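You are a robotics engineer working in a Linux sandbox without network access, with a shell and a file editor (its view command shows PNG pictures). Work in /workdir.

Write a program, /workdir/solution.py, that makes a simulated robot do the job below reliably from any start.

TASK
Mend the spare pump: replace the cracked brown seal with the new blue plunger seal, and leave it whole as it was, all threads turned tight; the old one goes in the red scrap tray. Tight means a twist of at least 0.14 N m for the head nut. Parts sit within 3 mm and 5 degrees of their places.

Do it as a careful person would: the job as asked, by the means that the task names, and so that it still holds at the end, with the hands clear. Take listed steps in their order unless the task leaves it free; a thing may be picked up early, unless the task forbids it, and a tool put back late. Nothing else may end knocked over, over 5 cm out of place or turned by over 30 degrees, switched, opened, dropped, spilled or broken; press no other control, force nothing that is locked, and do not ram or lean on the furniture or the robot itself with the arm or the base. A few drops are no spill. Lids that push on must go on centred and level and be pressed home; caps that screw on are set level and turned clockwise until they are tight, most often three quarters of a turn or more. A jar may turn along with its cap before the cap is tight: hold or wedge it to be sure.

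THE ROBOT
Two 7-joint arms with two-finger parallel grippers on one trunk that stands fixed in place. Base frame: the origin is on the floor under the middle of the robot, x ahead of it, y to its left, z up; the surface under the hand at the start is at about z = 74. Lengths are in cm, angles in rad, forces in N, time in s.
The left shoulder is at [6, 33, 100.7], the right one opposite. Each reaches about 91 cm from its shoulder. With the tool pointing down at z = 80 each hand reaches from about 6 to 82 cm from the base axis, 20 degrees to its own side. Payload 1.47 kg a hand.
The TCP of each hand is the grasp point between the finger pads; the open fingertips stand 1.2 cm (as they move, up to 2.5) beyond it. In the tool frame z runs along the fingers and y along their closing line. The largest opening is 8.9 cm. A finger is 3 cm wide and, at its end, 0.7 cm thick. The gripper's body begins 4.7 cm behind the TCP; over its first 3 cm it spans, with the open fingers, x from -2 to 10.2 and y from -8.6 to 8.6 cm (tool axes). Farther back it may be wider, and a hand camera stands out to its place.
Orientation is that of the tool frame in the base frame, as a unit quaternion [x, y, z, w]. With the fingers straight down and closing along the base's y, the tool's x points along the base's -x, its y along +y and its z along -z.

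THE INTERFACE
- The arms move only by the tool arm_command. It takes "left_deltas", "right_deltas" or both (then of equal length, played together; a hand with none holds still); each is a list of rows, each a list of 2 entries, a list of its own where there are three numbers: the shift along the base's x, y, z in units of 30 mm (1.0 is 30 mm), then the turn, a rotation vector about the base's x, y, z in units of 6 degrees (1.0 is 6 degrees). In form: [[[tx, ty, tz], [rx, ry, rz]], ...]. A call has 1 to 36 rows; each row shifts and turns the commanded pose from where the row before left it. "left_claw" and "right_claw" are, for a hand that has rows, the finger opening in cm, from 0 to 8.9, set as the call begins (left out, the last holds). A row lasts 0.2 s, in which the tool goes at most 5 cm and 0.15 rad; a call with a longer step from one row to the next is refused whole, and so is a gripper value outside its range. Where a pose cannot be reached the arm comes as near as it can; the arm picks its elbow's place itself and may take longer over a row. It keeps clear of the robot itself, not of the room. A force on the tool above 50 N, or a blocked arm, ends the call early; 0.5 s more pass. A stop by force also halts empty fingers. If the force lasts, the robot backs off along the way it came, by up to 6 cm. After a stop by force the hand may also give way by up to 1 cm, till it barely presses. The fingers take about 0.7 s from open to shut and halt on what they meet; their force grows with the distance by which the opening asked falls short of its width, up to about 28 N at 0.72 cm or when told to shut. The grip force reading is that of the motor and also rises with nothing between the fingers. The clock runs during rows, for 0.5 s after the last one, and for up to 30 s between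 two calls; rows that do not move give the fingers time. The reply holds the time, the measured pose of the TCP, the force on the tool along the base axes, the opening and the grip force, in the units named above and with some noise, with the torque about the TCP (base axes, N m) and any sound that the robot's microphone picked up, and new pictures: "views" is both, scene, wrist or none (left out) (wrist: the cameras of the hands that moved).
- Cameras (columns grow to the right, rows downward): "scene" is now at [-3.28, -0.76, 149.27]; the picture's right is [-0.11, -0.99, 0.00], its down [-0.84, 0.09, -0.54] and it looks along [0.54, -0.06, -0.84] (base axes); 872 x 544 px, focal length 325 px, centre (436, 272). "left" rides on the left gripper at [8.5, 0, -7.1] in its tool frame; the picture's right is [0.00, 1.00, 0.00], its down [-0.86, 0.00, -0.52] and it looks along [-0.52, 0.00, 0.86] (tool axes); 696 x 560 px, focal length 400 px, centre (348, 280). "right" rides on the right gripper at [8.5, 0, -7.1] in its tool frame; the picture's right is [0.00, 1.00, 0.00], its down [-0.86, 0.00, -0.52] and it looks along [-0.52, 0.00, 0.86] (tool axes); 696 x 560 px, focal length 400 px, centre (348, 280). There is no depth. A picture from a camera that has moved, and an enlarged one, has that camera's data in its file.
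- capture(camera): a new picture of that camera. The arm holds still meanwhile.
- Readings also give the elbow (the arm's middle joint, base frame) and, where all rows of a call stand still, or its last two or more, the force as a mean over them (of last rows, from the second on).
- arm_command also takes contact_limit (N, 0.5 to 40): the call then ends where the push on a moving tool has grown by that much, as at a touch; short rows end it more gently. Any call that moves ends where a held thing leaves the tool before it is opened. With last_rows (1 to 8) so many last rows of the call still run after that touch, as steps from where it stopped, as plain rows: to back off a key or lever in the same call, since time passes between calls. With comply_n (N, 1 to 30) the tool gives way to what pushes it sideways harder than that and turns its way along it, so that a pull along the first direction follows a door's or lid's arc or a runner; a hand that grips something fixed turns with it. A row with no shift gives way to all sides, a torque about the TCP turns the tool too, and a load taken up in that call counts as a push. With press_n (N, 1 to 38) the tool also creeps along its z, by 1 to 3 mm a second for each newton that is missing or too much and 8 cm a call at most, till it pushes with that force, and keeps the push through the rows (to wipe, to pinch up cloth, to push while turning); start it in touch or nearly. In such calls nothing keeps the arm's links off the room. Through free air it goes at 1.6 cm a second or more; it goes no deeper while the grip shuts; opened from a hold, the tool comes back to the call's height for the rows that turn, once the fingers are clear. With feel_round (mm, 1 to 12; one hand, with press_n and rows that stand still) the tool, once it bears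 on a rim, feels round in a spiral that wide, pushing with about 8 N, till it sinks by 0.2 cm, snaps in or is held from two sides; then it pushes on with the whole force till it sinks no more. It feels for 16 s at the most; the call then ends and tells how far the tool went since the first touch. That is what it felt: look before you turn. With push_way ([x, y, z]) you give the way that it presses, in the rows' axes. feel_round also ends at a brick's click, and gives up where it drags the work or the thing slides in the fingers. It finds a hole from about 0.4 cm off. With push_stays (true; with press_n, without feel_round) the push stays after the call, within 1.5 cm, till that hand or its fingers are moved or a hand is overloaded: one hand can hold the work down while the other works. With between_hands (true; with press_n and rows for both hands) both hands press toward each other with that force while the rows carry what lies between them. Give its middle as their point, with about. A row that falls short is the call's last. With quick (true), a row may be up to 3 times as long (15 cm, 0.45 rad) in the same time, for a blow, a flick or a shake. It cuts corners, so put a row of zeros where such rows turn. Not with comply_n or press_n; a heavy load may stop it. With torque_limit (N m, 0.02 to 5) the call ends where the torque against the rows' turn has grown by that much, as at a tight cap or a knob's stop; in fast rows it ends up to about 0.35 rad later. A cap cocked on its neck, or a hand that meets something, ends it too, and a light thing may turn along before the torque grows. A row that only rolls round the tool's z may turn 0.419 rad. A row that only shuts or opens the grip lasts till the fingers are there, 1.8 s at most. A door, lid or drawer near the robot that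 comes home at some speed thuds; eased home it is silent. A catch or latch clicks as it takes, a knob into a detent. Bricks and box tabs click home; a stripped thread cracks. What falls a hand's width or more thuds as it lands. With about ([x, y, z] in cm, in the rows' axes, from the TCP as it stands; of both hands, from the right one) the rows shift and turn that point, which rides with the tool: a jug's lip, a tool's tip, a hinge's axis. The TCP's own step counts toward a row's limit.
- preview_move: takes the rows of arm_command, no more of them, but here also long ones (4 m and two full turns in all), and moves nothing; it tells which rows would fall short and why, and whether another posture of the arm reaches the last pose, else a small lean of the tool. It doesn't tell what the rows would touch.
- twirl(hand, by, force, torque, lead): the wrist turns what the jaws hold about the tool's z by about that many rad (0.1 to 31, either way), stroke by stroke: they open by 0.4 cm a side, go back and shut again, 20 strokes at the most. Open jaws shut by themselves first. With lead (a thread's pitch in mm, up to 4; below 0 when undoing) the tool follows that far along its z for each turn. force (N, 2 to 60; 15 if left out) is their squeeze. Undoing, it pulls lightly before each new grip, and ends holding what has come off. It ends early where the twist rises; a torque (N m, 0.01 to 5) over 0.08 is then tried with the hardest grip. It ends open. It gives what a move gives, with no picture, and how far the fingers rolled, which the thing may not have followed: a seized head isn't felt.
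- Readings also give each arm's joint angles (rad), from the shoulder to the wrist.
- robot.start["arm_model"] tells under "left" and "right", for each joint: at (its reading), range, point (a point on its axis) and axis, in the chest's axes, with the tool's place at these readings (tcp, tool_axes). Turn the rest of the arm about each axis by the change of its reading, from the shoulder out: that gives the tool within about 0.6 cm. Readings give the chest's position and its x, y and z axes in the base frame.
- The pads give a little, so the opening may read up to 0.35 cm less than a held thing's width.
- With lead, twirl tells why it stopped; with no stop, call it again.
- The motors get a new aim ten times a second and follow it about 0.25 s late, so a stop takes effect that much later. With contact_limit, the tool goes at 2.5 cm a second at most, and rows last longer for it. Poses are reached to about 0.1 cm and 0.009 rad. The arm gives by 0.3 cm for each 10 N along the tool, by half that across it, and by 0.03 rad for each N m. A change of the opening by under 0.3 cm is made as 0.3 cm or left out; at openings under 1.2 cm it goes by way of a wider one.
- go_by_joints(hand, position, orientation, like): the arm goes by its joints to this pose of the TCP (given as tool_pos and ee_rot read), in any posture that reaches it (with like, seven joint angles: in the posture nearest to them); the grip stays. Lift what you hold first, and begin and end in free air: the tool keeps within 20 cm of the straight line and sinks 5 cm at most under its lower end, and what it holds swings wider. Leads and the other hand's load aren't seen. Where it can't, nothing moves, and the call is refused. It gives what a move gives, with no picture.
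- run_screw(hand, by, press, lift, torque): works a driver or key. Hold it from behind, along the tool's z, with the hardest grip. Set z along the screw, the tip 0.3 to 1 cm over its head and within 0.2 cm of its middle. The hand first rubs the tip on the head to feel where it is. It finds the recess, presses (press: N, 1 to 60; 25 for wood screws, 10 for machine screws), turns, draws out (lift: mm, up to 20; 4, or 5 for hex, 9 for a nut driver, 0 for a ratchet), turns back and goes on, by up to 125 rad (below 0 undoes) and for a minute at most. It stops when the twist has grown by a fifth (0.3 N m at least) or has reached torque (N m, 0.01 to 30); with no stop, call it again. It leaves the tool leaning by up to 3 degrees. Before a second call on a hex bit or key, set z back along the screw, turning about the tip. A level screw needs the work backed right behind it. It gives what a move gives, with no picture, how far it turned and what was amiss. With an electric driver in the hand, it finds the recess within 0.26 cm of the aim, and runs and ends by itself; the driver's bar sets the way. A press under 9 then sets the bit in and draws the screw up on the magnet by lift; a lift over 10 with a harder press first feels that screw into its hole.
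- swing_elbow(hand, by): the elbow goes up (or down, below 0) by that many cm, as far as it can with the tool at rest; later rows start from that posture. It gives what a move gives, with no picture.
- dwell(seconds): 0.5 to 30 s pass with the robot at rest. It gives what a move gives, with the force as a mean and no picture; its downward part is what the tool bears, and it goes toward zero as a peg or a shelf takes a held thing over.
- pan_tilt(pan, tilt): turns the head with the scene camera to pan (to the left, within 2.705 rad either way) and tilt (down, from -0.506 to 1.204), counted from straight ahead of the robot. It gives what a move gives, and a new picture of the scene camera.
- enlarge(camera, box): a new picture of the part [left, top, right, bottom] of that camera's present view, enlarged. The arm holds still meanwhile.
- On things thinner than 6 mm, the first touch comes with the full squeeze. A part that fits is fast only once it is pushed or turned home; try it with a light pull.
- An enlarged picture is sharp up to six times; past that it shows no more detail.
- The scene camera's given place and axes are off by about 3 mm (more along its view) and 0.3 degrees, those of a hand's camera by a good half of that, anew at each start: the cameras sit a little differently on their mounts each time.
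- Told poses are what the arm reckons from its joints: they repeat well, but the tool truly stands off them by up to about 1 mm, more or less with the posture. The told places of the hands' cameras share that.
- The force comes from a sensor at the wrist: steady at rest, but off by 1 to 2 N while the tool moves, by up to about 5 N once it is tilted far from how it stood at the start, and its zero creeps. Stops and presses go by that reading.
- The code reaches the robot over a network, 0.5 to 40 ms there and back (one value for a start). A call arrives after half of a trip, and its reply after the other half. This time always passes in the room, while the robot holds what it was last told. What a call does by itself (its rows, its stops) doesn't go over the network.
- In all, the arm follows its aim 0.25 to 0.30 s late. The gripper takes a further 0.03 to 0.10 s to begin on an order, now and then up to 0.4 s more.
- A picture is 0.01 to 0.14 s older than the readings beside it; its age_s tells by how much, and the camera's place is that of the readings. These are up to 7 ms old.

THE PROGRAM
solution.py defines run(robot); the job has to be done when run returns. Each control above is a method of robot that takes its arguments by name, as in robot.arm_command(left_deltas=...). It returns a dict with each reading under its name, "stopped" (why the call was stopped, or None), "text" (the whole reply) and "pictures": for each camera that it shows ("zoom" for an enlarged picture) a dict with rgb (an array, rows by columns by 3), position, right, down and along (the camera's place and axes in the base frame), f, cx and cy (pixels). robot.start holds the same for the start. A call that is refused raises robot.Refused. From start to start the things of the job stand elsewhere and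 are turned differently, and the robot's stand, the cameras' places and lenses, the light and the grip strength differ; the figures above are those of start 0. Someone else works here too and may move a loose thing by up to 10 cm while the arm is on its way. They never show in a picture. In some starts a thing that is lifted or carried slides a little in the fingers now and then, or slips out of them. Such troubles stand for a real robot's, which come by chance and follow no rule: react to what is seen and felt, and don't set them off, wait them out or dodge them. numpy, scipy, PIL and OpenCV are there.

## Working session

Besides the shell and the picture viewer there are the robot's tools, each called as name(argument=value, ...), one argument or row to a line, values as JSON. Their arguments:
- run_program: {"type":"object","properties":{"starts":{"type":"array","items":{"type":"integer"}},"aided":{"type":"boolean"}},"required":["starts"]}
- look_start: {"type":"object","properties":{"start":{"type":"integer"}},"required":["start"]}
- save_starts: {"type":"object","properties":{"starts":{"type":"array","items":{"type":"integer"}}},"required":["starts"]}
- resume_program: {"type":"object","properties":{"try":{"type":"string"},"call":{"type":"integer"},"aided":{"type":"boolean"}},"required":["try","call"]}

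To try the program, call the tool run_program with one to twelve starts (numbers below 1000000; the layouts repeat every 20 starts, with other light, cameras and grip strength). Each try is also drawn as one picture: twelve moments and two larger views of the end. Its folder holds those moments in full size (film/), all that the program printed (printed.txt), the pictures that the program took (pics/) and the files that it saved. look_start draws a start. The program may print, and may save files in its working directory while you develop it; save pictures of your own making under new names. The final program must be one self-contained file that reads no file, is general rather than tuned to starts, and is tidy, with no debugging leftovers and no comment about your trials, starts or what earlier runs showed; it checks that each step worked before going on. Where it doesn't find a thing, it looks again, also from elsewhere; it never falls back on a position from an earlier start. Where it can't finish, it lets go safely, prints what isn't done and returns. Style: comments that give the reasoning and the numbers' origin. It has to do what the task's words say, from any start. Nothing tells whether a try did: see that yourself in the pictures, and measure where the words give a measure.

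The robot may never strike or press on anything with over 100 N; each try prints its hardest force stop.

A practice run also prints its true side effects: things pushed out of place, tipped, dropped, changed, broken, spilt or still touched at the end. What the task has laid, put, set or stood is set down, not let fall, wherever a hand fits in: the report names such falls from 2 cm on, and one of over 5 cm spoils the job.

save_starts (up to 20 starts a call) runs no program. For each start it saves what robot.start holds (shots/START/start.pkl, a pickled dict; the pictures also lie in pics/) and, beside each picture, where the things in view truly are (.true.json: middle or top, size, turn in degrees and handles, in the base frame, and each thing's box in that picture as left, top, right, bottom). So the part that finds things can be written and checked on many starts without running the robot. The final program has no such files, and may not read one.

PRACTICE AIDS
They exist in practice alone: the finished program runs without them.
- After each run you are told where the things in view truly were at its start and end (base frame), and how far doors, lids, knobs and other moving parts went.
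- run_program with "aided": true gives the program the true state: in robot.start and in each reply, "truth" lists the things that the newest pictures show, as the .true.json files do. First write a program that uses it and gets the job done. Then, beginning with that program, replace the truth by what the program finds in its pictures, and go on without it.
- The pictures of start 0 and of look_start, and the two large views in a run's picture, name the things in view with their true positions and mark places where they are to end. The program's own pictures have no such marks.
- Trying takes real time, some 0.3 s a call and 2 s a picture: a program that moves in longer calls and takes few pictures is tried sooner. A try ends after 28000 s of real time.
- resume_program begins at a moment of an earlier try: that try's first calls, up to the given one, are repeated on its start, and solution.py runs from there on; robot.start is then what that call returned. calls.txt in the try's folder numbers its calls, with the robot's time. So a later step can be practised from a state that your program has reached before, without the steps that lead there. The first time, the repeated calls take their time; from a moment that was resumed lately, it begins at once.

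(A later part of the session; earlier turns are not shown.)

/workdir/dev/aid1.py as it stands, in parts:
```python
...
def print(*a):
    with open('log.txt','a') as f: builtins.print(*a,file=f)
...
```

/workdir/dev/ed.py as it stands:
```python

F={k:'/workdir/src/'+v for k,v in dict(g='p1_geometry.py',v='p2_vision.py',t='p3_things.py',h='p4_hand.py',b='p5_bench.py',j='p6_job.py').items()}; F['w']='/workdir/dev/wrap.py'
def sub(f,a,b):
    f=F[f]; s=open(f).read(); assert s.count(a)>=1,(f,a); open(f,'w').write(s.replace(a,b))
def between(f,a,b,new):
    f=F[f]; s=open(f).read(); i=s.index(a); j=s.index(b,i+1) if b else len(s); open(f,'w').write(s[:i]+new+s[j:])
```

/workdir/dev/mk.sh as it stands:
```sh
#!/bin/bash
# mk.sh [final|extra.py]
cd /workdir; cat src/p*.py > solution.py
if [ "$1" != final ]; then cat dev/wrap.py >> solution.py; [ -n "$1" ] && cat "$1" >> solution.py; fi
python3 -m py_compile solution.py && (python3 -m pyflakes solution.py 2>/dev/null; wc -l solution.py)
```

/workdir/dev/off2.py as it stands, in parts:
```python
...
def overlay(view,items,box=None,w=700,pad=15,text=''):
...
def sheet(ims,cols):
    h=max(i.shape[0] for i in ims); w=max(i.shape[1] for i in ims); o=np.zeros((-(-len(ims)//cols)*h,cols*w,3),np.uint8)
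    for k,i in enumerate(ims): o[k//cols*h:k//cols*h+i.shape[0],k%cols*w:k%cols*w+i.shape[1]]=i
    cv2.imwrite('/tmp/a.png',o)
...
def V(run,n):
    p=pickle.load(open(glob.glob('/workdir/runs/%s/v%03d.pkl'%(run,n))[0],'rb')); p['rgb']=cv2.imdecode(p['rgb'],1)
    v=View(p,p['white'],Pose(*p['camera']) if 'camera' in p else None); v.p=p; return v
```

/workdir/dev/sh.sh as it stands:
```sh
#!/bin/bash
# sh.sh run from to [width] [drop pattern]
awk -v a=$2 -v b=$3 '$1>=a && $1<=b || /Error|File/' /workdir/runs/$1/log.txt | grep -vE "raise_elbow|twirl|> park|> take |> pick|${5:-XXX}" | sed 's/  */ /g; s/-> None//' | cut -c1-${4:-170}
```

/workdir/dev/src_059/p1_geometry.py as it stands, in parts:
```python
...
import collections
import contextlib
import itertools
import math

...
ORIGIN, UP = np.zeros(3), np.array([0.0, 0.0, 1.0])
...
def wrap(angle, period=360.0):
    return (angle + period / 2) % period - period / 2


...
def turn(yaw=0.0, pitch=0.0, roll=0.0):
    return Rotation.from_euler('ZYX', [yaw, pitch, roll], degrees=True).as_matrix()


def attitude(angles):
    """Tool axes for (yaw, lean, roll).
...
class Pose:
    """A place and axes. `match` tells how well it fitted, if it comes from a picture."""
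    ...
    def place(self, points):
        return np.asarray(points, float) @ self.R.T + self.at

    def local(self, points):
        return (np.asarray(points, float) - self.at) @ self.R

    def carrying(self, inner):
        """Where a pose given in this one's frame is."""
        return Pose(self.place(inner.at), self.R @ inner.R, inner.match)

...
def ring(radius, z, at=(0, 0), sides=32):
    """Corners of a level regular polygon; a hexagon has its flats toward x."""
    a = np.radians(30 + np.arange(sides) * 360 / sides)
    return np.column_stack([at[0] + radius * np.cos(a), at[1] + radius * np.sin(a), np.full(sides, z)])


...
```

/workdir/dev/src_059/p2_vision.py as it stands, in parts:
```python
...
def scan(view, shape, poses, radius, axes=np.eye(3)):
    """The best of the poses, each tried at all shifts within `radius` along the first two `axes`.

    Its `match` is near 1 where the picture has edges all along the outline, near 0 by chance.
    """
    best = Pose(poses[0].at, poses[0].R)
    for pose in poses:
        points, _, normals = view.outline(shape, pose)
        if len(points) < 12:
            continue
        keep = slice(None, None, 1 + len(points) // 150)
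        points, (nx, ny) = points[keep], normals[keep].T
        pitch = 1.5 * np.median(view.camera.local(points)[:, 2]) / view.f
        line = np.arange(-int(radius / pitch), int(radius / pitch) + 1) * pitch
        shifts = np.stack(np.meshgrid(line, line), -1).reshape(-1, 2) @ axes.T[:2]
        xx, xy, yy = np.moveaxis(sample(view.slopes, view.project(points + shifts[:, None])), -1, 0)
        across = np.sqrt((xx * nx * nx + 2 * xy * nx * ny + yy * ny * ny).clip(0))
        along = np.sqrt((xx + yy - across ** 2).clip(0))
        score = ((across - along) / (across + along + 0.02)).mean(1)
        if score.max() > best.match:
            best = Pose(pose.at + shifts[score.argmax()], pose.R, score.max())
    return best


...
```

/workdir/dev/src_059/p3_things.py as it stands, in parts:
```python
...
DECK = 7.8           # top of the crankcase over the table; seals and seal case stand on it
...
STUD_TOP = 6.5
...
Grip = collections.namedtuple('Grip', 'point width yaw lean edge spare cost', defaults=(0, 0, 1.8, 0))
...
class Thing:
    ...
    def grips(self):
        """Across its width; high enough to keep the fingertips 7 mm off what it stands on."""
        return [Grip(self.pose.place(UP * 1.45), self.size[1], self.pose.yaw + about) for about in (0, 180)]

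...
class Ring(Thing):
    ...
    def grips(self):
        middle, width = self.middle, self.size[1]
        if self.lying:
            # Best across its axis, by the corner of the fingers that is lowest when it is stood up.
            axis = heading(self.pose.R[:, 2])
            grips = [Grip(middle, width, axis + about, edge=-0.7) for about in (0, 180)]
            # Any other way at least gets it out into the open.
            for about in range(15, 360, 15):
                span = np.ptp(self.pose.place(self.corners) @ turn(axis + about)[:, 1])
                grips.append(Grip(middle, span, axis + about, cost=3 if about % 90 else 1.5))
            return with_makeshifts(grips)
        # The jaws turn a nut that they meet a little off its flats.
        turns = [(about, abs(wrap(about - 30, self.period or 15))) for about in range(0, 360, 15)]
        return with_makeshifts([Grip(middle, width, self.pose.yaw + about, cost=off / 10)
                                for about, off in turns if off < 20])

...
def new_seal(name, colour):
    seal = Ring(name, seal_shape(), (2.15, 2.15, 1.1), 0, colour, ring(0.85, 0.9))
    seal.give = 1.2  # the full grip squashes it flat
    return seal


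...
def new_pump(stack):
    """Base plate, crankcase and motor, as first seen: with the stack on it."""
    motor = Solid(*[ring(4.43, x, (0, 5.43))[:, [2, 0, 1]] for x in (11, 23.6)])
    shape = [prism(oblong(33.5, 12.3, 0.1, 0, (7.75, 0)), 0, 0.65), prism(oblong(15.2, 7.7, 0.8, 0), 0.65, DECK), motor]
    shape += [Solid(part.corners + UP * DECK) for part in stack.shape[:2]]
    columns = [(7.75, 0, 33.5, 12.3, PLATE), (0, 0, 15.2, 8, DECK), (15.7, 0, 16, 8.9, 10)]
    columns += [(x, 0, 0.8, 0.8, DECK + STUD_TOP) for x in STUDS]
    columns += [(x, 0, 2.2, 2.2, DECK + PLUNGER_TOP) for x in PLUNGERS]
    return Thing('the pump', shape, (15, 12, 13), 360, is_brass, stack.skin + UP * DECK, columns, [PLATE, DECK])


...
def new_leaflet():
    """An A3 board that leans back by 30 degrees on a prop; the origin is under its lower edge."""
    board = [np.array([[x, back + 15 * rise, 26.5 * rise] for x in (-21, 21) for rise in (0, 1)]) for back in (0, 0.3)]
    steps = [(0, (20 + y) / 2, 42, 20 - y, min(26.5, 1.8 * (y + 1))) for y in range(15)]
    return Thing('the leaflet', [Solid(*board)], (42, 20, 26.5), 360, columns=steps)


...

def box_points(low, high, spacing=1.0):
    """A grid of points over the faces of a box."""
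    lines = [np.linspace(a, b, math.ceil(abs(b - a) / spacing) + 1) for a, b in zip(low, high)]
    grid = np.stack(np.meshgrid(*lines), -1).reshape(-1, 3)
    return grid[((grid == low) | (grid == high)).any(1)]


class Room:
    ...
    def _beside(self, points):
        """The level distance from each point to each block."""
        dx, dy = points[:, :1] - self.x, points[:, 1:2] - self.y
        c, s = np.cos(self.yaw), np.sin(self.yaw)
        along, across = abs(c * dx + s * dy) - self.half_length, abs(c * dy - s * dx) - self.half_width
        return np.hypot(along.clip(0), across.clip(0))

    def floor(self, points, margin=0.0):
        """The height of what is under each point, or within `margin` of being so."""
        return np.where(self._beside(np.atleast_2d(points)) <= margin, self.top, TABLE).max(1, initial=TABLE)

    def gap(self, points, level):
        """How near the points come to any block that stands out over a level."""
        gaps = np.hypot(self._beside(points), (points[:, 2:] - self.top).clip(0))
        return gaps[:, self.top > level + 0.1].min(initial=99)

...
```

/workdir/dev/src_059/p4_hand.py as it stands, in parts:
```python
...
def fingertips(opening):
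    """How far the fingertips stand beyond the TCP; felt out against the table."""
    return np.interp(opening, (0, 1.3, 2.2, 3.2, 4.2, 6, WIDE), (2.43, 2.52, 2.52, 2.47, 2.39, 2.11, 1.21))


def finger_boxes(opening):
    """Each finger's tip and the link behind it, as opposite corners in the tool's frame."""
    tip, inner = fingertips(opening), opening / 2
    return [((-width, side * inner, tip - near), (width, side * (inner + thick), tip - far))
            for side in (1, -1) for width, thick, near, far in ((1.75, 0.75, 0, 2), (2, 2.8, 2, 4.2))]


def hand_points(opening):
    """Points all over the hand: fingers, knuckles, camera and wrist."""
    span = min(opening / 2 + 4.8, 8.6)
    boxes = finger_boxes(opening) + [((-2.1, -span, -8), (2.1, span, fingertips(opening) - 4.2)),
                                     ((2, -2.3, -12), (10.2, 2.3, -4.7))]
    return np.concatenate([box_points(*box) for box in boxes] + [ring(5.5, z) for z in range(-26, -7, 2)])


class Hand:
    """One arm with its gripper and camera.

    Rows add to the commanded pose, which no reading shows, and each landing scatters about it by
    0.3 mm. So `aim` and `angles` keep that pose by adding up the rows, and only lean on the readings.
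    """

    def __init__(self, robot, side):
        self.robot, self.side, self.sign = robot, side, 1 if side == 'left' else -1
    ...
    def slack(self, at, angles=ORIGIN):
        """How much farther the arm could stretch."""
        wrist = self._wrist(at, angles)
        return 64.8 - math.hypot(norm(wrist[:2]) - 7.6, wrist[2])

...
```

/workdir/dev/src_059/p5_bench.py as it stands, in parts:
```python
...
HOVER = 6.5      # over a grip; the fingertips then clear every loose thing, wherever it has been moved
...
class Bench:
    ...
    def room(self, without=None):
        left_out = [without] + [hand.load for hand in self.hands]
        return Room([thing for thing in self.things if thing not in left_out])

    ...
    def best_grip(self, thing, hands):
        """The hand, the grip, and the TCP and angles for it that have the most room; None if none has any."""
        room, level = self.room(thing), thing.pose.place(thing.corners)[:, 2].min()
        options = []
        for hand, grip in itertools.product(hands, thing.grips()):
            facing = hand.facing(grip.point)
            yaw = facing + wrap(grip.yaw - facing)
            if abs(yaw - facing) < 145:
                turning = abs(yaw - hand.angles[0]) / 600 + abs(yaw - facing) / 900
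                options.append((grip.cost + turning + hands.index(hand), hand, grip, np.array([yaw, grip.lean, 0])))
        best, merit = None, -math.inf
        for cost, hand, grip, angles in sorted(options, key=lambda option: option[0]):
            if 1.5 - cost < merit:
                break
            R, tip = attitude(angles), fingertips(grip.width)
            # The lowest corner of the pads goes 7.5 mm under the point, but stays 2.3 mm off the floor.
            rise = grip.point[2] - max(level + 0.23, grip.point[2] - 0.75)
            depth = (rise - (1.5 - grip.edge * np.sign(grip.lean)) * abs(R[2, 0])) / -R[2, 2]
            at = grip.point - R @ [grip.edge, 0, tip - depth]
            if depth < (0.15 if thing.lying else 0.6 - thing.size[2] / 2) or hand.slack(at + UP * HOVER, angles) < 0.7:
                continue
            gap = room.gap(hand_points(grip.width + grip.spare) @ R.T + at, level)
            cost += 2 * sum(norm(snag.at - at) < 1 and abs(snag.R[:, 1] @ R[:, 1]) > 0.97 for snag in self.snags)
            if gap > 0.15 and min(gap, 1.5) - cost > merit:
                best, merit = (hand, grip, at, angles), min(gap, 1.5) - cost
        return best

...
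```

```bash
cd /workdir && cat > /tmp/e.py <<'E'
exec(open('/workdir/dev/ed.py').read())
sub('g',"import contextlib\nimport itertools","import contextlib\nimport functools\nimport itertools")
sub('h',"def hand_points(opening):","@functools.lru_cache\ndef hand_points(opening):")
sub('t',"""(0, 0, 15.2, 8, DECK), (15.7, 0, 16, 8.9, 10)]
""","""(0, 0, 15.2, 8, DECK), (8.5, 0, 2, 6, 8.4)]
    columns += [(16.5, 0, 14.3, width, top) for width, top in ((8.9, 8), (7.2, 9.3), (4.4, 10))]  # the round motor
""")
sub('t',"""    steps = [(0, (20 + y) / 2, 42, 20 - y, min(26.5, 1.8 * (y + 1))) for y in range(15)]
""","""    backs = [0, 0.25, 0.5, 0.75, 1, 1.5, *range(2, 16)]
    steps = [(0, (20 + y) / 2, 42, 20 - y, 26.5 * beyond / 15) for y, beyond in zip(backs, backs[1:])]
""")
sub('t',"""            for about in range(15, 360, 15):
                span = np.ptp(self.pose.place(self.corners) @ turn(axis + about)[:, 1])
                grips.append(Grip(middle, span, axis + about, cost=3 if about % 90 else 1.5))
""","""            for yaw in (axis + 90, axis - 90, *range(0, 360, 15)):
                span = np.ptp(self.pose.place(self.corners) @ turn(yaw)[:, 1])
                grips.append(Grip(middle, span, yaw, cost=3 if abs(wrap(yaw - axis, 90)) > 5 else 1.5))
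""")
between('b',"            if abs(yaw - facing) < 145:\n                turning","        return best\n","""            if abs(yaw - facing) < 168:  # past 145 the last joint may be at its end, by how the elbow stands
                turning = abs(yaw - hand.angles[0]) / 600 + abs(yaw - facing) / 900 + 5 * (abs(yaw - facing) > 145)
                options.append((grip.cost + turning + hands.index(hand), hand, grip, np.array([yaw, grip.lean, 0])))
        best, merit = None, -math.inf
        for cost, hand, grip, angles in sorted(options, key=lambda option: option[0]):
            if 1.5 - cost < merit:
                break
            # The pads reach 7.5 mm past the point, unless that brings their ends within 2.3 mm of the floor.
            R, tip = attitude(angles), fingertips(grip.width)
            at = grip.point - R @ [grip.edge, 0, tip - 0.75]
            ends = at + [[x, side * (grip.width / 2 + 0.4), tip] for x in np.linspace(-1.5, 1.5, 13) for side in (1, -1)] @ R.T
            short = max(0, (np.minimum(room.floor(ends, 0.2), level) + 0.23 - ends[:, 2]).max()) / -R[2, 2]
            at -= short * R[:, 2]
            if short > (0.6 if thing.lying else 0.15 + thing.size[2] / 2) or hand.slack(at + UP * HOVER, angles) < 0.7:
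                continue
            gap = room.gap(hand_points(grip.width + grip.spare) @ R.T + at, level)
            cost += 5 * (gap < 0.15)
            cost += 2 * sum(norm(snag.at - at) < 1 and abs(snag.R[:, 1] @ R[:, 1]) > 0.97 for snag in self.snags)
            if gap > 0.01 and min(gap, 1.5) - cost > merit:
                best, merit = (hand, grip, at, angles), min(gap, 1.5) - cost
""")
E
python3 /tmp/e.py && time python3 dev/ng2.py 240 'front ledge'
```

```text
front ledge seal none 1 of 30 tmax 6.5
front ledge nut none 4 of 30 tmax 6.8
deck seal none 2 of 30 tmax 10.2
deck nut none 1 of 30 tmax 6.9
leaflet seal none 5 of 30 tmax 6.3
leaflet nut none 8 of 30 tmax 6.1
behind seal none 0 of 30 tmax 4.5
behind nut none 1 of 30 tmax 6.4
32 0 (61, 0) [ 5.4 -4.9  1.5] True
80 0 (61, 10) [ 7.5 -5.   1.6] False
96 0 (61, 10) [11.2 -4.8  1.5] True
120 0 (51, 15) [-0.5 -4.7  1.5] True
153 1 (56, 15) [ 3.6 -5.1  1.3] False
real	4m58.059s
user	6m43.629s
sys	2m16.853s
```

```bash
cd /workdir && cat > /tmp/e.py <<'E'
exec(open('/workdir/dev/ed.py').read())
sub('b',"""            ends = at + [[x, side * (grip.width / 2 + 0.4), tip] for x in np.linspace(-1.5, 1.5, 13) for side in (1, -1)] @ R.T
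""","""            half = grip.width / 2 + 0.4
            ends = Pose(at, R).place([[x / 4, y, tip] for x in range(-6, 7) for y in (half, -half)])
""")
E
python3 /tmp/e.py; cat dev/midres.py; cat dev/wd.sh; for s in 501 509 516; do echo == $s; grep -E '== step' runs/059_start$s/log.txt | tail -1; t=$(grep DROP runs/059_start$s/log.txt | tail -1 | awk '{print $1}'); grep -A8 DROP runs/059_start$s/log.txt | tail -9 | sed 's/  */ /g' | cut -c1-150; awk -v t=$t '{for(i=1;i<=NF;i++) if($i+0>t-1 && $i+0<t+9 && $i ~ /\./){print; break}}' runs/059_start$s/calls.txt | cut -c1-110 | head -0; done; sed -n 1,4p runs/059_start501/calls.txt | cut -c1-200
```

```text
# resume in the middle of a step: things from the checkpoint, hands from the readings
_j2 = Job.__init__
def _j3(self, robot):
    _j2(self, robot)
    for h in self.hands: h.aim, h.angles = h.tool.at, angles_of(h.tool.R, h._wrist_yaw())
    after(self)
Job.__init__ = _j3
#!/bin/bash
# wd.sh run step key distance [end]: practice drop of one thing after that many cm
cd /workdir; cat dev/drop.py > /tmp/x2.py
cat >> /tmp/x2.py <<EOT
DROP.update(nut=0, brown=0, blue=0, wrench=0, case=0); DROP['$3']=1; MAXD['$3']=1
random.Random.uniform=lambda s,a,b: $4
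RESUME=('$1',$2${5:+,$5})
EOT
dev/mk.sh /tmp/x2.py
== 501
  570  == step 7 call 192
 594 @@ DROP blue pump-local [ 6.08 -5.05 13.74]
 595 SOUND ['heard: thud']
 597 !! slip_over_plunger Dropped('the blue seal was let go')
 597 > regroup the blue seal was let go
 597 > fit_new_seal
 597 > take blue [61.5 -2.07 92.8 ]
 597 > pick blue (L R)
 597 > hunt blue
 604 see v26 blue 60 -> True P[56.46 -6.1 74.8 ] y0.7 t0.0 m0.67
== 509
  442  == step 6 call 92
 456 @@ DROP brown pump-local [ 5.18 -1.82 15.83]
 459 !! scrap_old_seal Dropped('the brown seal was let go')
 459 > regroup the brown seal was let go
 459 > scrap_old_seal
 459 > take brown [ 45.52 -19.17 86.3 ]
 459 > pick brown (L R)
 459 > hunt brown
 465 see v13 brown 60 -> True P[59.62 4.72 81.8 ] y1.5 t0.0 m0.70
 465 > confirm brown
== 516
   32  == step 2 call 26
 213 @@ DROP nut pump-local [-7.55 -1.82 15.75]
 214 SOUND ['heard: thud']
 216 !! set_down Dropped('a head nut was let go')
 216 > regroup a head nut was let go
 216 > remove_nut 0
 225 nut_on 0 -> None 
 225 > take nut [46.55 15.68 93.5 ]
 225 > pick nut (L R)
 225 > hunt nut
1 2.1 s go_by_joints
2 4.4 s go_by_joints
3 5.6 s pan_tilt
4 9.5 s preview_move
```

```bash
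cd /workdir && for p in 501:597 509:459 516:216; do s=${p%:*}; t=${p#*:}; echo == $s; awk -v t=$t '$2>t-3 && $2<t+2' runs/059_start$s/calls.txt; done
cat dev/midres.py > /tmp/x501.py; cat >> /tmp/x501.py <<'E'
RESUME=('059_start501',7,8)
def after(j):
    j.new_seal.pose=j.pump.pose.carrying(Pose([6,-5,.8])); j.new_seal.lost=True
E
dev/mk.sh /tmp/x501.py
```

```text
== 501
209 594.3 s arm_command
210 595.3 s arm_command
211 596.3 s dwell
212 597.2 s arm_command
213 598.6 s arm_command
== 509
107 456.4 s arm_command
108 457.3 s arm_command
109 458.3 s dwell
110 459.2 s arm_command
111 460.6 s arm_command
112 460.6 s preview_move
== 516
41 213.6 s arm_command
42 214.6 s dwell
43 215.6 s arm_command
44 216.8 s arm_command
45 216.9 s preview_move
1902 solution.py
```

resume_program(
  try="059_start501",
  call=212,
)

```text
start 501: the program ran to its end; ended at 691 s after 81 calls; force stops 0; side effects: none; picture: runs/060_start501/film.png
truly, at the start (base frame, cm): blue plunger seal middle [50.5, -11.0, 74.5], turned 66.0 degrees; seal case middle [61.5, 0.0, 83.4], turned -90.0 degrees; brass pump head middle [61.5, 0.0, 86.2], turned -90.0 degrees; head nut middle [61.5, 5.6, 87.8], turned -90.0 degrees; head nut middle [61.5, -5.6, 87.8], turned -90.0 degrees; red scrap tray top [46.0, -36.0, 74.4], turned -90.0 degrees; red scrap tray middle [46.0, -36.0, 75.3], turned -90.0 degrees; tee socket wrench middle [62.0, -33.0, 79.5], turned -90.0 degrees
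truly, at the end (base frame, cm): blue plunger seal middle [61.5, 2.1, 82.3], turned -90.0 degrees; blue plunger seal middle [61.5, -2.1, 82.3], turned 168.0 degrees; seal case middle [61.5, 18.0, 75.6], turned -30.0 degrees; brass pump head middle [61.5, 18.0, 78.4], turned -30.0 degrees; head nut middle [52.5, 15.0, 74.8], turned -81.0 degrees; head nut middle [49.5, 0.0, 74.8], turned -77.0 degrees; cracked brown seal middle [46.0, -36.0, 74.9], turned 69.0 degrees; red scrap tray top [46.0, -36.0, 74.4], turned -90.0 degrees; red scrap tray middle [46.0, -36.0, 75.3], turned -90.0 degrees
The pump is mended.
```

```bash
cd /workdir && dev/sh.sh 060_start501 590 700 170 | head -40
cat dev/midres.py > /tmp/x509.py; cat >> /tmp/x509.py <<'E'
RESUME=('059_start509',6,7)
def after(j):
    j.old_seal.pose=j.pump.pose.carrying(Pose([5.2,-1.8,7.8])); j.old_seal.lost=True
E
dev/mk.sh /tmp/x509.py
```

```text
 604 see v2 blue 60 -> True P[56.45 -6.13 74.8 ] y-2.6 t0.0 m0.70
 604 > confirm blue
 608 see v3 blue -> True P[56.43 -6.06 74.8 ] y-3.1 t0.0 m0.92
 608 best_grip blue (L R) -> (L ([56.43 -6.06 75.35] 2.15 -3.07 8 -1.20 1.80 2.26) [54.91 -5.98 77.56] [-3.07 8. 0. ]) 
 618 see v4 blue -> True P[56.37 -6.08 74.8 ] y-3.7 t0.0 m1.00
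 618 best_grip blue (L R) -> (L ([56.37 -6.08 75.35] 2.15 -3.74 8 -1.20 1.80 2.26) [54.86 -5.98 77.53] [-3.74 8. 0. ]) 
 627 . L to [54.86 -5.98 77.53] is [54.81 -6.02 77.41] [-3.7 7.9 0. ] F [ 1. 0.3 -0.1] tw -0.01 
 628 shut_on L blue [56.37 -6.08 75.35] 2.15  hold P[-1.2 -0. 2.79] y-179.9 t7.7 m1.00 open 2.04
 630 . L to [54.85 -5.99 79.01] is [54.79 -5.97 78.99] [-3.7 7.9 0. ] F [ 0.5 0.2 -0.3] tw -0.01 
 631 > set_down L [49.49 -8.96 74. ] [46.03 7.86 0. ]
 640 . L to [ 48.4 -10.09 76. ] is [ 48.4 -10.07 76.71] [46. 7.9 -0.1] F [0.5 0.4 0. ] tw 0.00 TOUCH
 642 best_grip blue (L R) -> (L ([49.5 -8.94 74.67] 2.15 390.82 0 0 1.80 0.00) [49.5 -8.94 76.75] [30.82 0. 0. ]) 
 645 see v6 blue -> True P[49.5 -8.9 74. ] y0.9 t0.0 m0.90
 645 best_grip blue (L R) -> (L ([49.5 -8.9 74.55] 2.15 30.91 0 0 1.80 0.00) [49.5 -8.9 76.75] [30.91 0. 0. ]) 
 649 . L to [49.5 -8.9 76.75] is [49.49 -8.9 76.67] [30.9 -0. -0. ] F [ 0.9 0.3 -0.2] tw -0.01 
 650 shut_on L blue [49.5 -8.9 74.55] 2.15  hold P[ 0. -0. 2.69] y-149.9 t0.0 m0.90 open 1.99
 652 . L to [49.5 -8.9 78.24] is [49.5 -8.9 78.28] [30.9 -0. -0. ] F [ 0.9 0.3 -0.4] tw 0.00 
 653 > slip_over_plunger L P[61.5 -2.07 81.8 ] y-90.0 t0.0 m0.00
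 664 check_hold L  hold P[ 0. -0. 2.69] y-149.9 t0.0 m0.90 open 1.99
 670 . L to [61.5 -2. 84.54] is [61.54 -2.02 84.57] [60. 0. 0.] F [ 0.8 0.1 -0.3] tw -0.01 
 676 seal_on v10 blue 2.10 -> P[61.48 -1.98 81.8 ] y-87.0 t0.0 m0.46 
 682 . L to [61.48 -1.98 85.02] is [61.54 -1.99 85.42] [60. 0.1 0.1] F [-1.8 2.2 5.6] tw 0.00 
 691 END cpu 11
1902 solution.py
```

resume_program(
  try="059_start509",
  call=110,
)

```text
start 509: the program ran to its end; ended at 580 s after 86 calls; force stops 1, the hardest at 50 N; side effects: none; picture: runs/061_start509/film.png
truly, at the start (base frame, cm): blue plunger seal middle [43.7, -8.1, 74.5], turned -177.0 degrees; seal case middle [61.5, 10.0, 83.4], turned -90.0 degrees; brass pump head middle [61.5, 10.0, 86.2], turned -90.0 degrees; head nut middle [61.5, 15.6, 87.8], turned -90.0 degrees; head nut middle [61.5, 4.4, 87.8], turned -90.0 degrees; red scrap tray top [45.6, -19.3, 74.4], turned -146.0 degrees; red scrap tray middle [45.6, -19.3, 75.3], turned -146.0 degrees; tee socket wrench middle [62.0, -23.0, 79.5], turned -90.0 degrees
truly, at the end (base frame, cm): blue plunger seal middle [61.5, 12.1, 82.3], turned -90.0 degrees; blue plunger seal middle [43.7, -8.1, 74.5], turned -177.0 degrees; seal case middle [61.5, 28.0, 75.6], turned -30.0 degrees; brass pump head middle [61.5, 28.0, 78.4], turned -30.0 degrees; head nut middle [52.6, 25.0, 74.8], turned -70.0 degrees; head nut middle [46.6, 3.9, 74.8], turned -96.0 degrees; cracked brown seal middle [45.7, -19.3, 74.9], turned -160.0 degrees; red scrap tray top [45.6, -19.3, 74.4], turned -146.0 degrees
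The pump is mended.
```

```bash
cd /workdir && dev/sh.sh 061_start509 450 700 200 | head -40
```

```text
 466 see v2 brown 60 -> True P[59.62 4.73 81.8 ] y-2.4 t0.0 m0.67
 466 > confirm brown
 470 see v3 brown -> True P[59.57 4.6 81.8 ] y-0.9 t0.0 m0.88
 470 best_grip brown (L R) -> (L ([59.57 4.6 82.35] 2.15 179.05 0 1.20 0.80 4.10) [58.37 4.62 84.55] [179.05 0. 0. ]) 
 478 see v4 brown -> False P[59.57 4.6 81.8 ] y-0.9 t0.0 m0.88
 478 > hunt brown
 483 see v5 brown 60 -> True P[59.6 4.72 81.8 ] y-1.8 t0.0 m0.72
 483 > confirm brown
 487 see v6 brown -> True P[59.56 4.57 81.8 ] y4.5 t0.0 m0.86
 487 best_grip brown (L R) -> (L ([59.56 4.57 82.35] 2.15 139.51 0 1.20 0.80 4.10) [58.65 5.34 84.55] [139.51 0. 0. ]) 
 496 see v7 brown -> True P[59.61 4.73 81.8 ] y4.8 t0.0 m0.72
 496 best_grip brown (L R) -> (L ([59.61 4.73 82.35] 2.15 214.78 16 0.70 1.80 2.17) [59.61 4.73 84.87] [214.78 16. 0. ]) 
 496 best_grip brown (L R) -> (L ([59.61 4.73 82.35] 2.15 214.78 16 0.70 1.80 2.17) [59.61 4.73 84.87] [214.78 16. 0. ]) 
 509 see v8 brown -> True P[59.63 4.83 81.8 ] y-1.2 t0.0 m0.76
 509 best_grip brown (L R) -> (L ([59.63 4.83 82.35] 2.15 208.85 16 0.70 1.80 2.17) [59.62 4.83 84.87] [208.85 16. 0. ]) 
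 517 . L to [59.62 4.83 84.87] is [59.56 4.79 84.85] [208.8 16. -0.1] F [ 0.4 -0.4 0.3] tw 0.00 
 518 shut_on L brown [59.63 4.83 82.35] 2.15  hold P[ 0.93 -0. 2.98] y30.2 t16.0 m0.76 open 1.48
 520 . L to [59.61 4.82 86.36] is [59.93 3.83 85.39] [207.8 16.1 0.1] F [ 1.9 -1.7 0.6] tw -0.06 TOUCH
 520 !! pick Trouble('the brown seal has caught on something')
 520 > regroup the brown seal has caught on something
 520 > set_down L [46.38 12.87 74. ] [227.83 16.07 0. ]
 521 STOP arm_command stopped in row 2 (left hand): the force on the tool passed its limit at 50 N (the readings are from after the stop); the commanded pose is now the measured one
 521 !! set_down Trouble('the left hand was held up: stopped in row 2 (left hand): the force on the tool passed its limit at 50 N (the readings are from after the stop); the commanded pose is now the 
 521 > regroup the left hand was held up: stopped in row 2 (left hand): the force on the tool passed its limit at 50 N (the readings are from after the stop); the commanded pose is now the measured on
 521 > set_down L [46.38 12.87 74. ] [227.83 16.17 0. ]
 530 . L to [46.34 12.83 76.53] is [46.35 12.78 77.2 ] [227.7 16.4 0.3] F [ 0.1 -0.1 0.3] tw 0.01 TOUCH
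 533 > scrap_old_seal
 533 best_grip brown (L R) -> (L ([46.4 12.79 74.63] 2.15 228.51 0 0 1.80 0.00) [46.4 12.79 76.75] [228.51 0. 0. ]) 
 535 see v9 brown -> True P[46.37 12.79 74. ] y0.1 t0.0 m0.87
 535 best_grip brown (L R) -> (L ([46.37 12.79 74.55] 2.15 225.09 0 0 1.80 0.00) [46.37 12.79 76.75] [225.09 0. 0. ]) 
 540 . L to [46.37 12.79 76.75] is [46.33 12.8 76.7 ] [225.1 0.1 0.1] F [-0.1 -0.1 -0.1] tw -0.01 
 541 shut_on L brown [46.37 12.79 74.55] 2.15  hold P[ 0.04 -0. 2.7 ] y45.2 t0.4 m0.87 open 1.33
 542 . L to [46.36 12.79 78.24] is [46.33 12.81 78.21] [225.2 0.1 0.1] F [ 0.2 -0.4 -0.2] tw -0.01 
 548 see v10 tray 25 -> False P[ 45.52 -19.17 74. ] y33.6 t0.0 m0.00
 548 > hunt tray
 559 see v11 tray 60 -> True P[ 45.62 -19.39 74. ] y33.5 t0.0 m0.58
 562 see v12 tray 25 -> True P[ 45.52 -19.35 74. ] y32.2 t0.0 m0.54
 562 > set_down L [ 45.52 -19.35 74.4 ] [127.19 -0.01 -0.03]
 569 . L to [ 45.5 -19.33 76.51] is [ 45.54 -19.36 77.08] [127.2 -0. -0.1] F [ 0. -0.6 0.5] tw 0.00 TOUCH
 573 see v13 tray -> True P[ 45.52 -19.26 74. ] y33.3 t0.0 m0.53
```

```bash
cd /workdir && cat > /tmp/v.py <<'E'
exec(open('/workdir/dev/off2.py').read())
T=Pose([59.56,4.79,84.85],attitude([208.8,16,0]))
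for z in (82,84,86,88.3): print(z,T.local([61.5,4.4,z]))
print(T.local([61.5,7.9,83.7]))
print(finger_boxes(3.95), fingertips(3.95))
ims=[overlay(V('061_start509',n),[],box=0) for n in (4,8)]
sheet(ims,2)
E
python3 /tmp/v.py; ls runs/061_start509/film; grep -n "51[6-9]\.\|52[0-2]\." runs/061_start509/calls.txt
```

```text
82 [2.24 1.28 2.32]
84 [1.69 1.28 0.4 ]
86 [ 1.14  1.28 -1.52]
88.3 [ 0.5   1.28 -3.73]
[ 3.39 -1.79  0.22]
[((-1.75, 1.975, np.float64(2.41)), (1.75, 2.725, np.float64(0.41000000000000014))), ((-2, 1.975, np.float64(0.41000000000000014)), (2, 4.775, np.float64(-1.79))), ((-1.75, -1.975, np.float64(2.41)), (1.75, -2.725, np.float64(0.41000000000000014))), ((-2, -1.975, np.float64(0.41000000000000014)), (2, -4.775, np.float64(-1.79)))] 2.41
00_0s.png
01_14s.png
02_24s.png
03_34s.png
04_104s.png
05_204s.png
06_291s.png
07_392s.png
08_435s.png
09_483s.png
10_537s.png
11_580s.png
148:148 517.2 s arm_command
149:149 518.4 s arm_command
150:150 519.8 s arm_command
151:151 520.0 s preview_move
152:152 520.9 s arm_command
153:153 521.0 s preview_move
154:154 522.6 s arm_command
155:155 522.6 s preview_move
```

View /tmp/a.png

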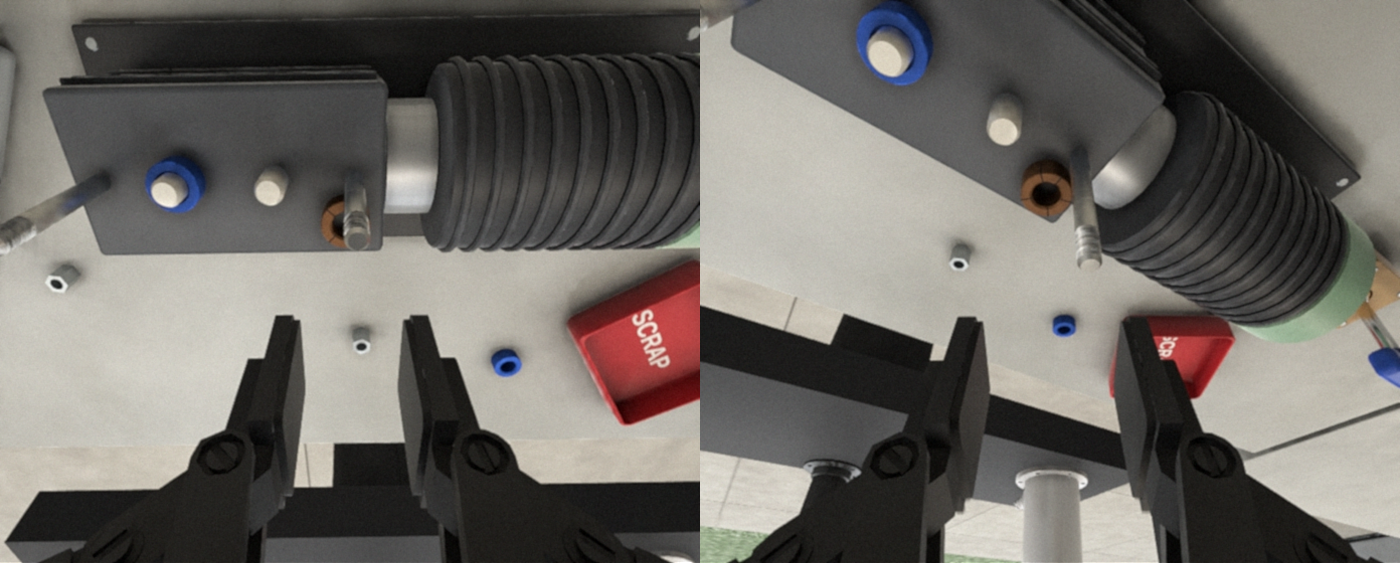

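```bash
cd /workdir && cat > /tmp/e.py <<'E'
exec(open('/workdir/dev/ed.py').read())
between('h','    """Points all over the hand','class Hand','''    """Points all over the hand: fingers and the space that they sweep, knuckles, camera and wrist.

    They lie so close that no stud fits between them.
    """
    span, tip = min(opening / 2 + 4.8, 8.6), fingertips(opening)
    boxes = finger_boxes(opening) + [((-1.75, -opening / 2, tip), (1.75, opening / 2, tip - 4.2)),
                                     ((-2.1, -span, -8), (2.1, span, tip - 4.2)), ((2, -2.3, -12), (10.2, 2.3, -4.7))]
    return np.concatenate([box_points(*box, 0.7) for box in boxes] + [ring(5.5, z) for z in range(-26, -7, 2)])


''')
sub('t',"def box_points(low, high, spacing=1.0):","def box_points(low, high, spacing):")
sub('t',"(x, 0, 0.8, 0.8, DECK + STUD_TOP)","(x, 0, 1, 1, DECK + STUD_TOP)")
sub('t','''        gaps = np.hypot(self._beside(points), (points[:, 2:] - self.top).clip(0))
''','''        gaps = np.hypot(self._beside(points), (points[:, 2:] - self.top).clip(0))
''')
sub('b','''            gap = room.gap(hand_points(grip.width + grip.spare) @ R.T + at, level)
''','''            if room.gap(ends, level) == 0:  # the quick test first
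                continue
            gap = room.gap(hand_points(grip.width + grip.spare) @ R.T + at, level)
''')
E
python3 /tmp/e.py; export OMP_NUM_THREADS=1 OPENBLAS_NUM_THREADS=1; time python3 dev/ng2.py 240 deck;  dev/mk.sh /tmp/x509.py
```

```text
front ledge seal none 1 of 30 tmax 6.8
front ledge nut none 4 of 30 tmax 5.1
deck seal none 7 of 30 tmax 3.6
deck nut none 1 of 30 tmax 2.8
leaflet seal none 4 of 30 tmax 9.1
leaflet nut none 10 of 30 tmax 4.7
behind seal none 1 of 30 tmax 7.2
behind nut none 1 of 30 tmax 10.2
19 1 (56, 5) [ 0.6 -1.4  8.9] True
51 1 (46, 5) [-4.2 -0.7  8.9] True
75 1 (56, 0) [6.5 2.7 8.3] False
107 1 (46, 10) [ 7.1 -2.5  8.9] True
154 0 (51, 10) [5.5 3.2 8.5] True
187 1 (51, 0) [0.2 1.2 8.3] False
219 1 (46, 10) [-4.8  1.6  8.3] False
227 1 (51, 5) [ 6.9 -2.8  8.3] False
1907 solution.py
real	3m56.666s
user	5m17.730s
sys	1m47.806s
```

resume_program(
  try="059_start509",
  call=110,
)

```text
start 509: the program ran to its end; ended at 550 s after 66 calls; force stops 0; side effects: none; picture: runs/062_start509/film.png
truly, at the start (base frame, cm): blue plunger seal middle [43.7, -8.1, 74.5], turned -177.0 degrees; seal case middle [61.5, 10.0, 83.4], turned -90.0 degrees; brass pump head middle [61.5, 10.0, 86.2], turned -90.0 degrees; head nut middle [61.5, 15.6, 87.8], turned -90.0 degrees; head nut middle [61.5, 4.4, 87.8], turned -90.0 degrees; red scrap tray top [45.6, -19.3, 74.4], turned -146.0 degrees; red scrap tray middle [45.6, -19.3, 75.3], turned -146.0 degrees; tee socket wrench middle [62.0, -23.0, 79.5], turned -90.0 degrees
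truly, at the end (base frame, cm): blue plunger seal middle [61.5, 12.1, 82.3], turned -90.0 degrees; blue plunger seal middle [43.7, -8.1, 74.5], turned -177.0 degrees; seal case middle [61.5, 28.0, 75.6], turned -30.0 degrees; brass pump head middle [61.5, 28.0, 78.4], turned -30.0 degrees; head nut middle [52.6, 25.0, 74.8], turned -70.0 degrees; head nut middle [46.6, 3.9, 74.8], turned -96.0 degrees; cracked brown seal middle [45.7, -19.4, 74.9], turned -133.0 degrees; red scrap tray top [45.6, -19.3, 74.4], turned -146.0 degrees
The pump is mended.
```

```bash
cd /workdir && dev/sh.sh 062_start509 450 700 170 | head -24; grep -l "caught on something" runs/*/log.txt; grep -h "!! .*caught on something" runs/*/log.txt | sed 's/  */ /g'
cat dev/midres.py > /tmp/x516.py; cat >> /tmp/x516.py <<'E'
RESUME=('059_start516',2,3)
def after(j):
    j.nuts[0].pose=j.pump.pose.carrying(Pose([-7.5,-1.8,7.8])); j.nuts[0].lost=True
E
dev/mk.sh /tmp/x516.py
```

```text
 465 see v2 brown 60 -> True P[59.59 4.73 81.8 ] y-1.2 t0.0 m0.62
 465 > confirm brown
 470 see v3 brown -> True P[59.56 4.58 81.8 ] y0.5 t0.0 m0.82
 470 best_grip brown (L R) -> (L ([59.56 4.58 82.35] 2.15 150.50 0 1.20 0.80 4.10) [58.52 5.17 84.55] [150.5 0. 0. ]) 
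 479 see v4 brown -> True P[59.57 4.75 81.8 ] y-1.2 t0.0 m0.60
 479 best_grip brown (L R) -> (L ([59.57 4.75 82.35] 2.15 178.82 0 1.20 0.80 4.10) [58.37 4.77 84.55] [178.82 0. 0. ]) 
 487 . L to [58.37 4.77 84.55] is [58.35 4.77 84.58] [178.8 0.1 0. ] F [ 0.2 -0.2 -0.2] tw 0.00 
 488 shut_on L brown [59.57 4.75 82.35] 2.15  hold P[ 1.24 -0. 2.81] y-0.2 t0.3 m0.60 open 1.36
 490 . L to [58.37 4.77 86.05] is [58.34 4.77 86.13] [178.8 0.1 0. ] F [ 0.4 -0.2 0. ] tw -0.01 
 490 > set_down L [46.38 12.87 74. ] [218.75 0.13 0. ]
 499 . L to [45.42 12.1 76.21] is [45.4 12.09 76.81] [218.8 0.1 -0. ] F [ 0.1 -0.1 0.1] tw 0.00 TOUCH
 501 best_grip brown (L R) -> (L ([46.36 12.87 74.55] 2.15 218.99 0 0 1.80 0.00) [46.36 12.87 76.75] [218.99 0. 0. ]) 
 504 see v5 brown -> True P[46.31 12.88 74. ] y1.9 t0.0 m0.88
 504 best_grip brown (L R) -> (L ([46.31 12.88 74.55] 2.15 226.94 0 0 1.80 0.00) [46.31 12.88 76.75] [226.94 0. 0. ]) 
 509 . L to [46.31 12.88 76.75] is [46.3 12.86 76.67] [226.9 0. -0. ] F [-0.4 -0.5 0.1] tw 0.00 
 510 shut_on L brown [46.31 12.88 74.55] 2.15  hold P[0.01 0. 2.71] y44.8 t0.2 m0.88 open 1.36
 511 . L to [46.31 12.87 78.24] is [46.33 12.88 78.25] [226.9 0. -0.1] F [ 0.2 -0.2 -0.4] tw -0.01 
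 516 see v6 tray 25 -> False P[ 45.52 -19.17 74. ] y33.6 t0.0 m0.00
 516 > hunt tray
 528 see v7 tray 60 -> True P[ 45.6 -19.39 74. ] y33.3 t0.0 m0.59
 531 see v8 tray 25 -> True P[ 45.58 -19.39 74. ] y33.3 t0.0 m0.63
 531 > set_down L [ 45.58 -19.39 74.4 ] [127.19 -0.03 0.01]
 538 . L to [ 45.58 -19.38 76.52] is [ 45.55 -19.45 77.1 ] [127.2 -0.1 0. ] F [ 0.5 -0.1 0.1] tw -0.01 TOUCH
 542 see v9 tray -> True P[ 45.42 -19.31 74. ] y33.4 t0.0 m0.57
runs/061_start509/log.txt
 520 !! pick Trouble('the brown seal has caught on something')
1907 solution.py
```

resume_program(
  try="059_start516",
  call=44,
)

```text
start 516: the program ran to its end; ended at 1346 s after 633 calls; force stops 0; side effects: none; picture: runs/063_start516/film.png
truly, at the start (base frame, cm): blue plunger seal middle [33.3, -14.1, 74.5], turned -14.0 degrees; seal case middle [46.5, 10.0, 83.4], turned -90.0 degrees; brass pump head middle [46.5, 10.0, 86.2], turned -90.0 degrees; head nut middle [46.5, 15.6, 87.8], turned -90.0 degrees; head nut middle [46.5, 4.4, 87.8], turned -90.0 degrees; red scrap tray top [31.0, -26.0, 74.4], turned -90.0 degrees; tee socket wrench middle [47.0, -23.0, 79.5], turned -90.0 degrees
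truly, at the end (base frame, cm): blue plunger seal middle [33.3, -14.1, 74.5], turned -14.0 degrees; seal case middle [46.5, 10.0, 83.4], turned -90.0 degrees; brass pump head middle [46.5, 10.0, 86.2], turned -90.0 degrees; head nut middle [37.4, 33.9, 74.8], turned -119.0 degrees; head nut middle [46.5, 4.4, 87.8], turned -90.0 degrees; red scrap tray top [31.0, -26.0, 74.4], turned -90.0 degrees; red scrap tray middle [31.0, -26.0, 75.3], turned -90.0 degrees; tee socket wrench middle [47.0, -23.0, 79.5], turned -90.0 degrees
The pump is mended.
```

```bash
cd /workdir && dev/sh.sh 063_start516 210 1400 170 | grep -E "best_grip|!!|shut_on|TOUCH|set_down|PREV" | head -70
```

```text
 468 !! hunt Trouble('a head nut is nowhere to be seen')
 582 best_grip nut (L R) -> (L ([59.59 22.41 74.66] 2.00 15 -8 -1.20 1.80 5.26) [58.73 22.18 76.93] [15. -8. 0.]) 
 588 best_grip nut (L R) -> (L ([59.68 22.41 74.66] 1.99 15 -8 -1.20 0.80 7.26) [58.81 22.18 76.93] [15. -8. 0.]) 
 597 shut_on L nut [59.68 22.41 74.66] 1.99  hold P[-0.43 0.29 2.18] y179.4 t82.4 m0.51 open 1.48
 598 > set_down L [37.5 24.96 74. ] [76.95 -8.09 0. ]
 608 . L to [37.3 24.13 76.28] is [37.35 24.13 76.88] [77. -8.1 0. ] F [-0.5 0.3 0.6] tw 0.02 TOUCH
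 610 best_grip nut (L R) -> (L ([37.54 24.97 74.66] 1.31 55.81 0 -0.70 1.80 0) [37.15 24.39 76.75] [55.81 0. 0. ]) 
 613 best_grip nut (L R) -> (L ([37.55 25.06 74.66] 1.31 77.25 0 -0.70 1.80 0) [37.4 24.38 76.75] [77.25 0. 0. ]) 
 620 shut_on L nut [37.55 25.06 74.66] 1.31  hold P[ 0.08 -0. 2.21] y-51.4 t89.9 m0.54 open 1.48
 621 > set_down L [37.5 24.96 74. ] [105.69 -65. 0. ]
 626 !! set_down Dropped('a head nut slipped out of the fingers')
 831 !! hunt Trouble('a head nut is nowhere to be seen')
 1088 !! hunt Trouble('a head nut is nowhere to be seen')
 1289 best_grip nut (L R) -> (L ([36.65 34.82 74.66] 1.31 208.44 0 -0.70 1.80 0) [37.26 35.16 76.75] [208.44 0. 0. ]) 
 1297 best_grip nut (L R) -> (L ([36.67 34.91 74.66] 1.31 209.16 0 -0.70 1.80 0) [37.28 35.25 76.75] [209.16 0. 0. ]) 
 1303 shut_on L nut [36.67 34.91 74.66] 1.31  hold P[-1.42 -0. 2.2 ] y-12.0 t89.7 m0.77 open 1.48
 1305 > set_down L [37.45 33.96 74. ] [241.76 -65. 0. ]
 1315 . L to [36.63 32.44 75.89] is [36.64 32.44 76.54] [241.9 -65. 0.1] F [-0.2 -0.4 0.1] tw -0.08 TOUCH
 1318 best_grip nut (L R) -> (L ([37.46 33.97 75.05] 1.31 211.89 0 0 1.80 0.00) [37.46 33.97 76.82] [211.89 0. 0. ]) 
 1323 best_grip nut (L R) -> (L ([37.22 33.31 74.8 ] 1.31 210.89 0 0 1.80 0.00) [37.22 33.31 76.75] [210.89 0. 0. ]) 
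 1329 shut_on L nut [37.22 33.31 74.8 ] 1.31  hold P[ 0.07 -0. 2.83] y30.1 t0.1 m0.94 open 1.28
 1331 > set_down L [37.45 33.96 74. ] [211. -0.04 0. ]
 1338 . L to [37.39 33.93 76.23] is [37.39 33.94 76.81] [211. -0.1 0. ] F [-0.6 0. -0.5] tw -0.02 TOUCH
```

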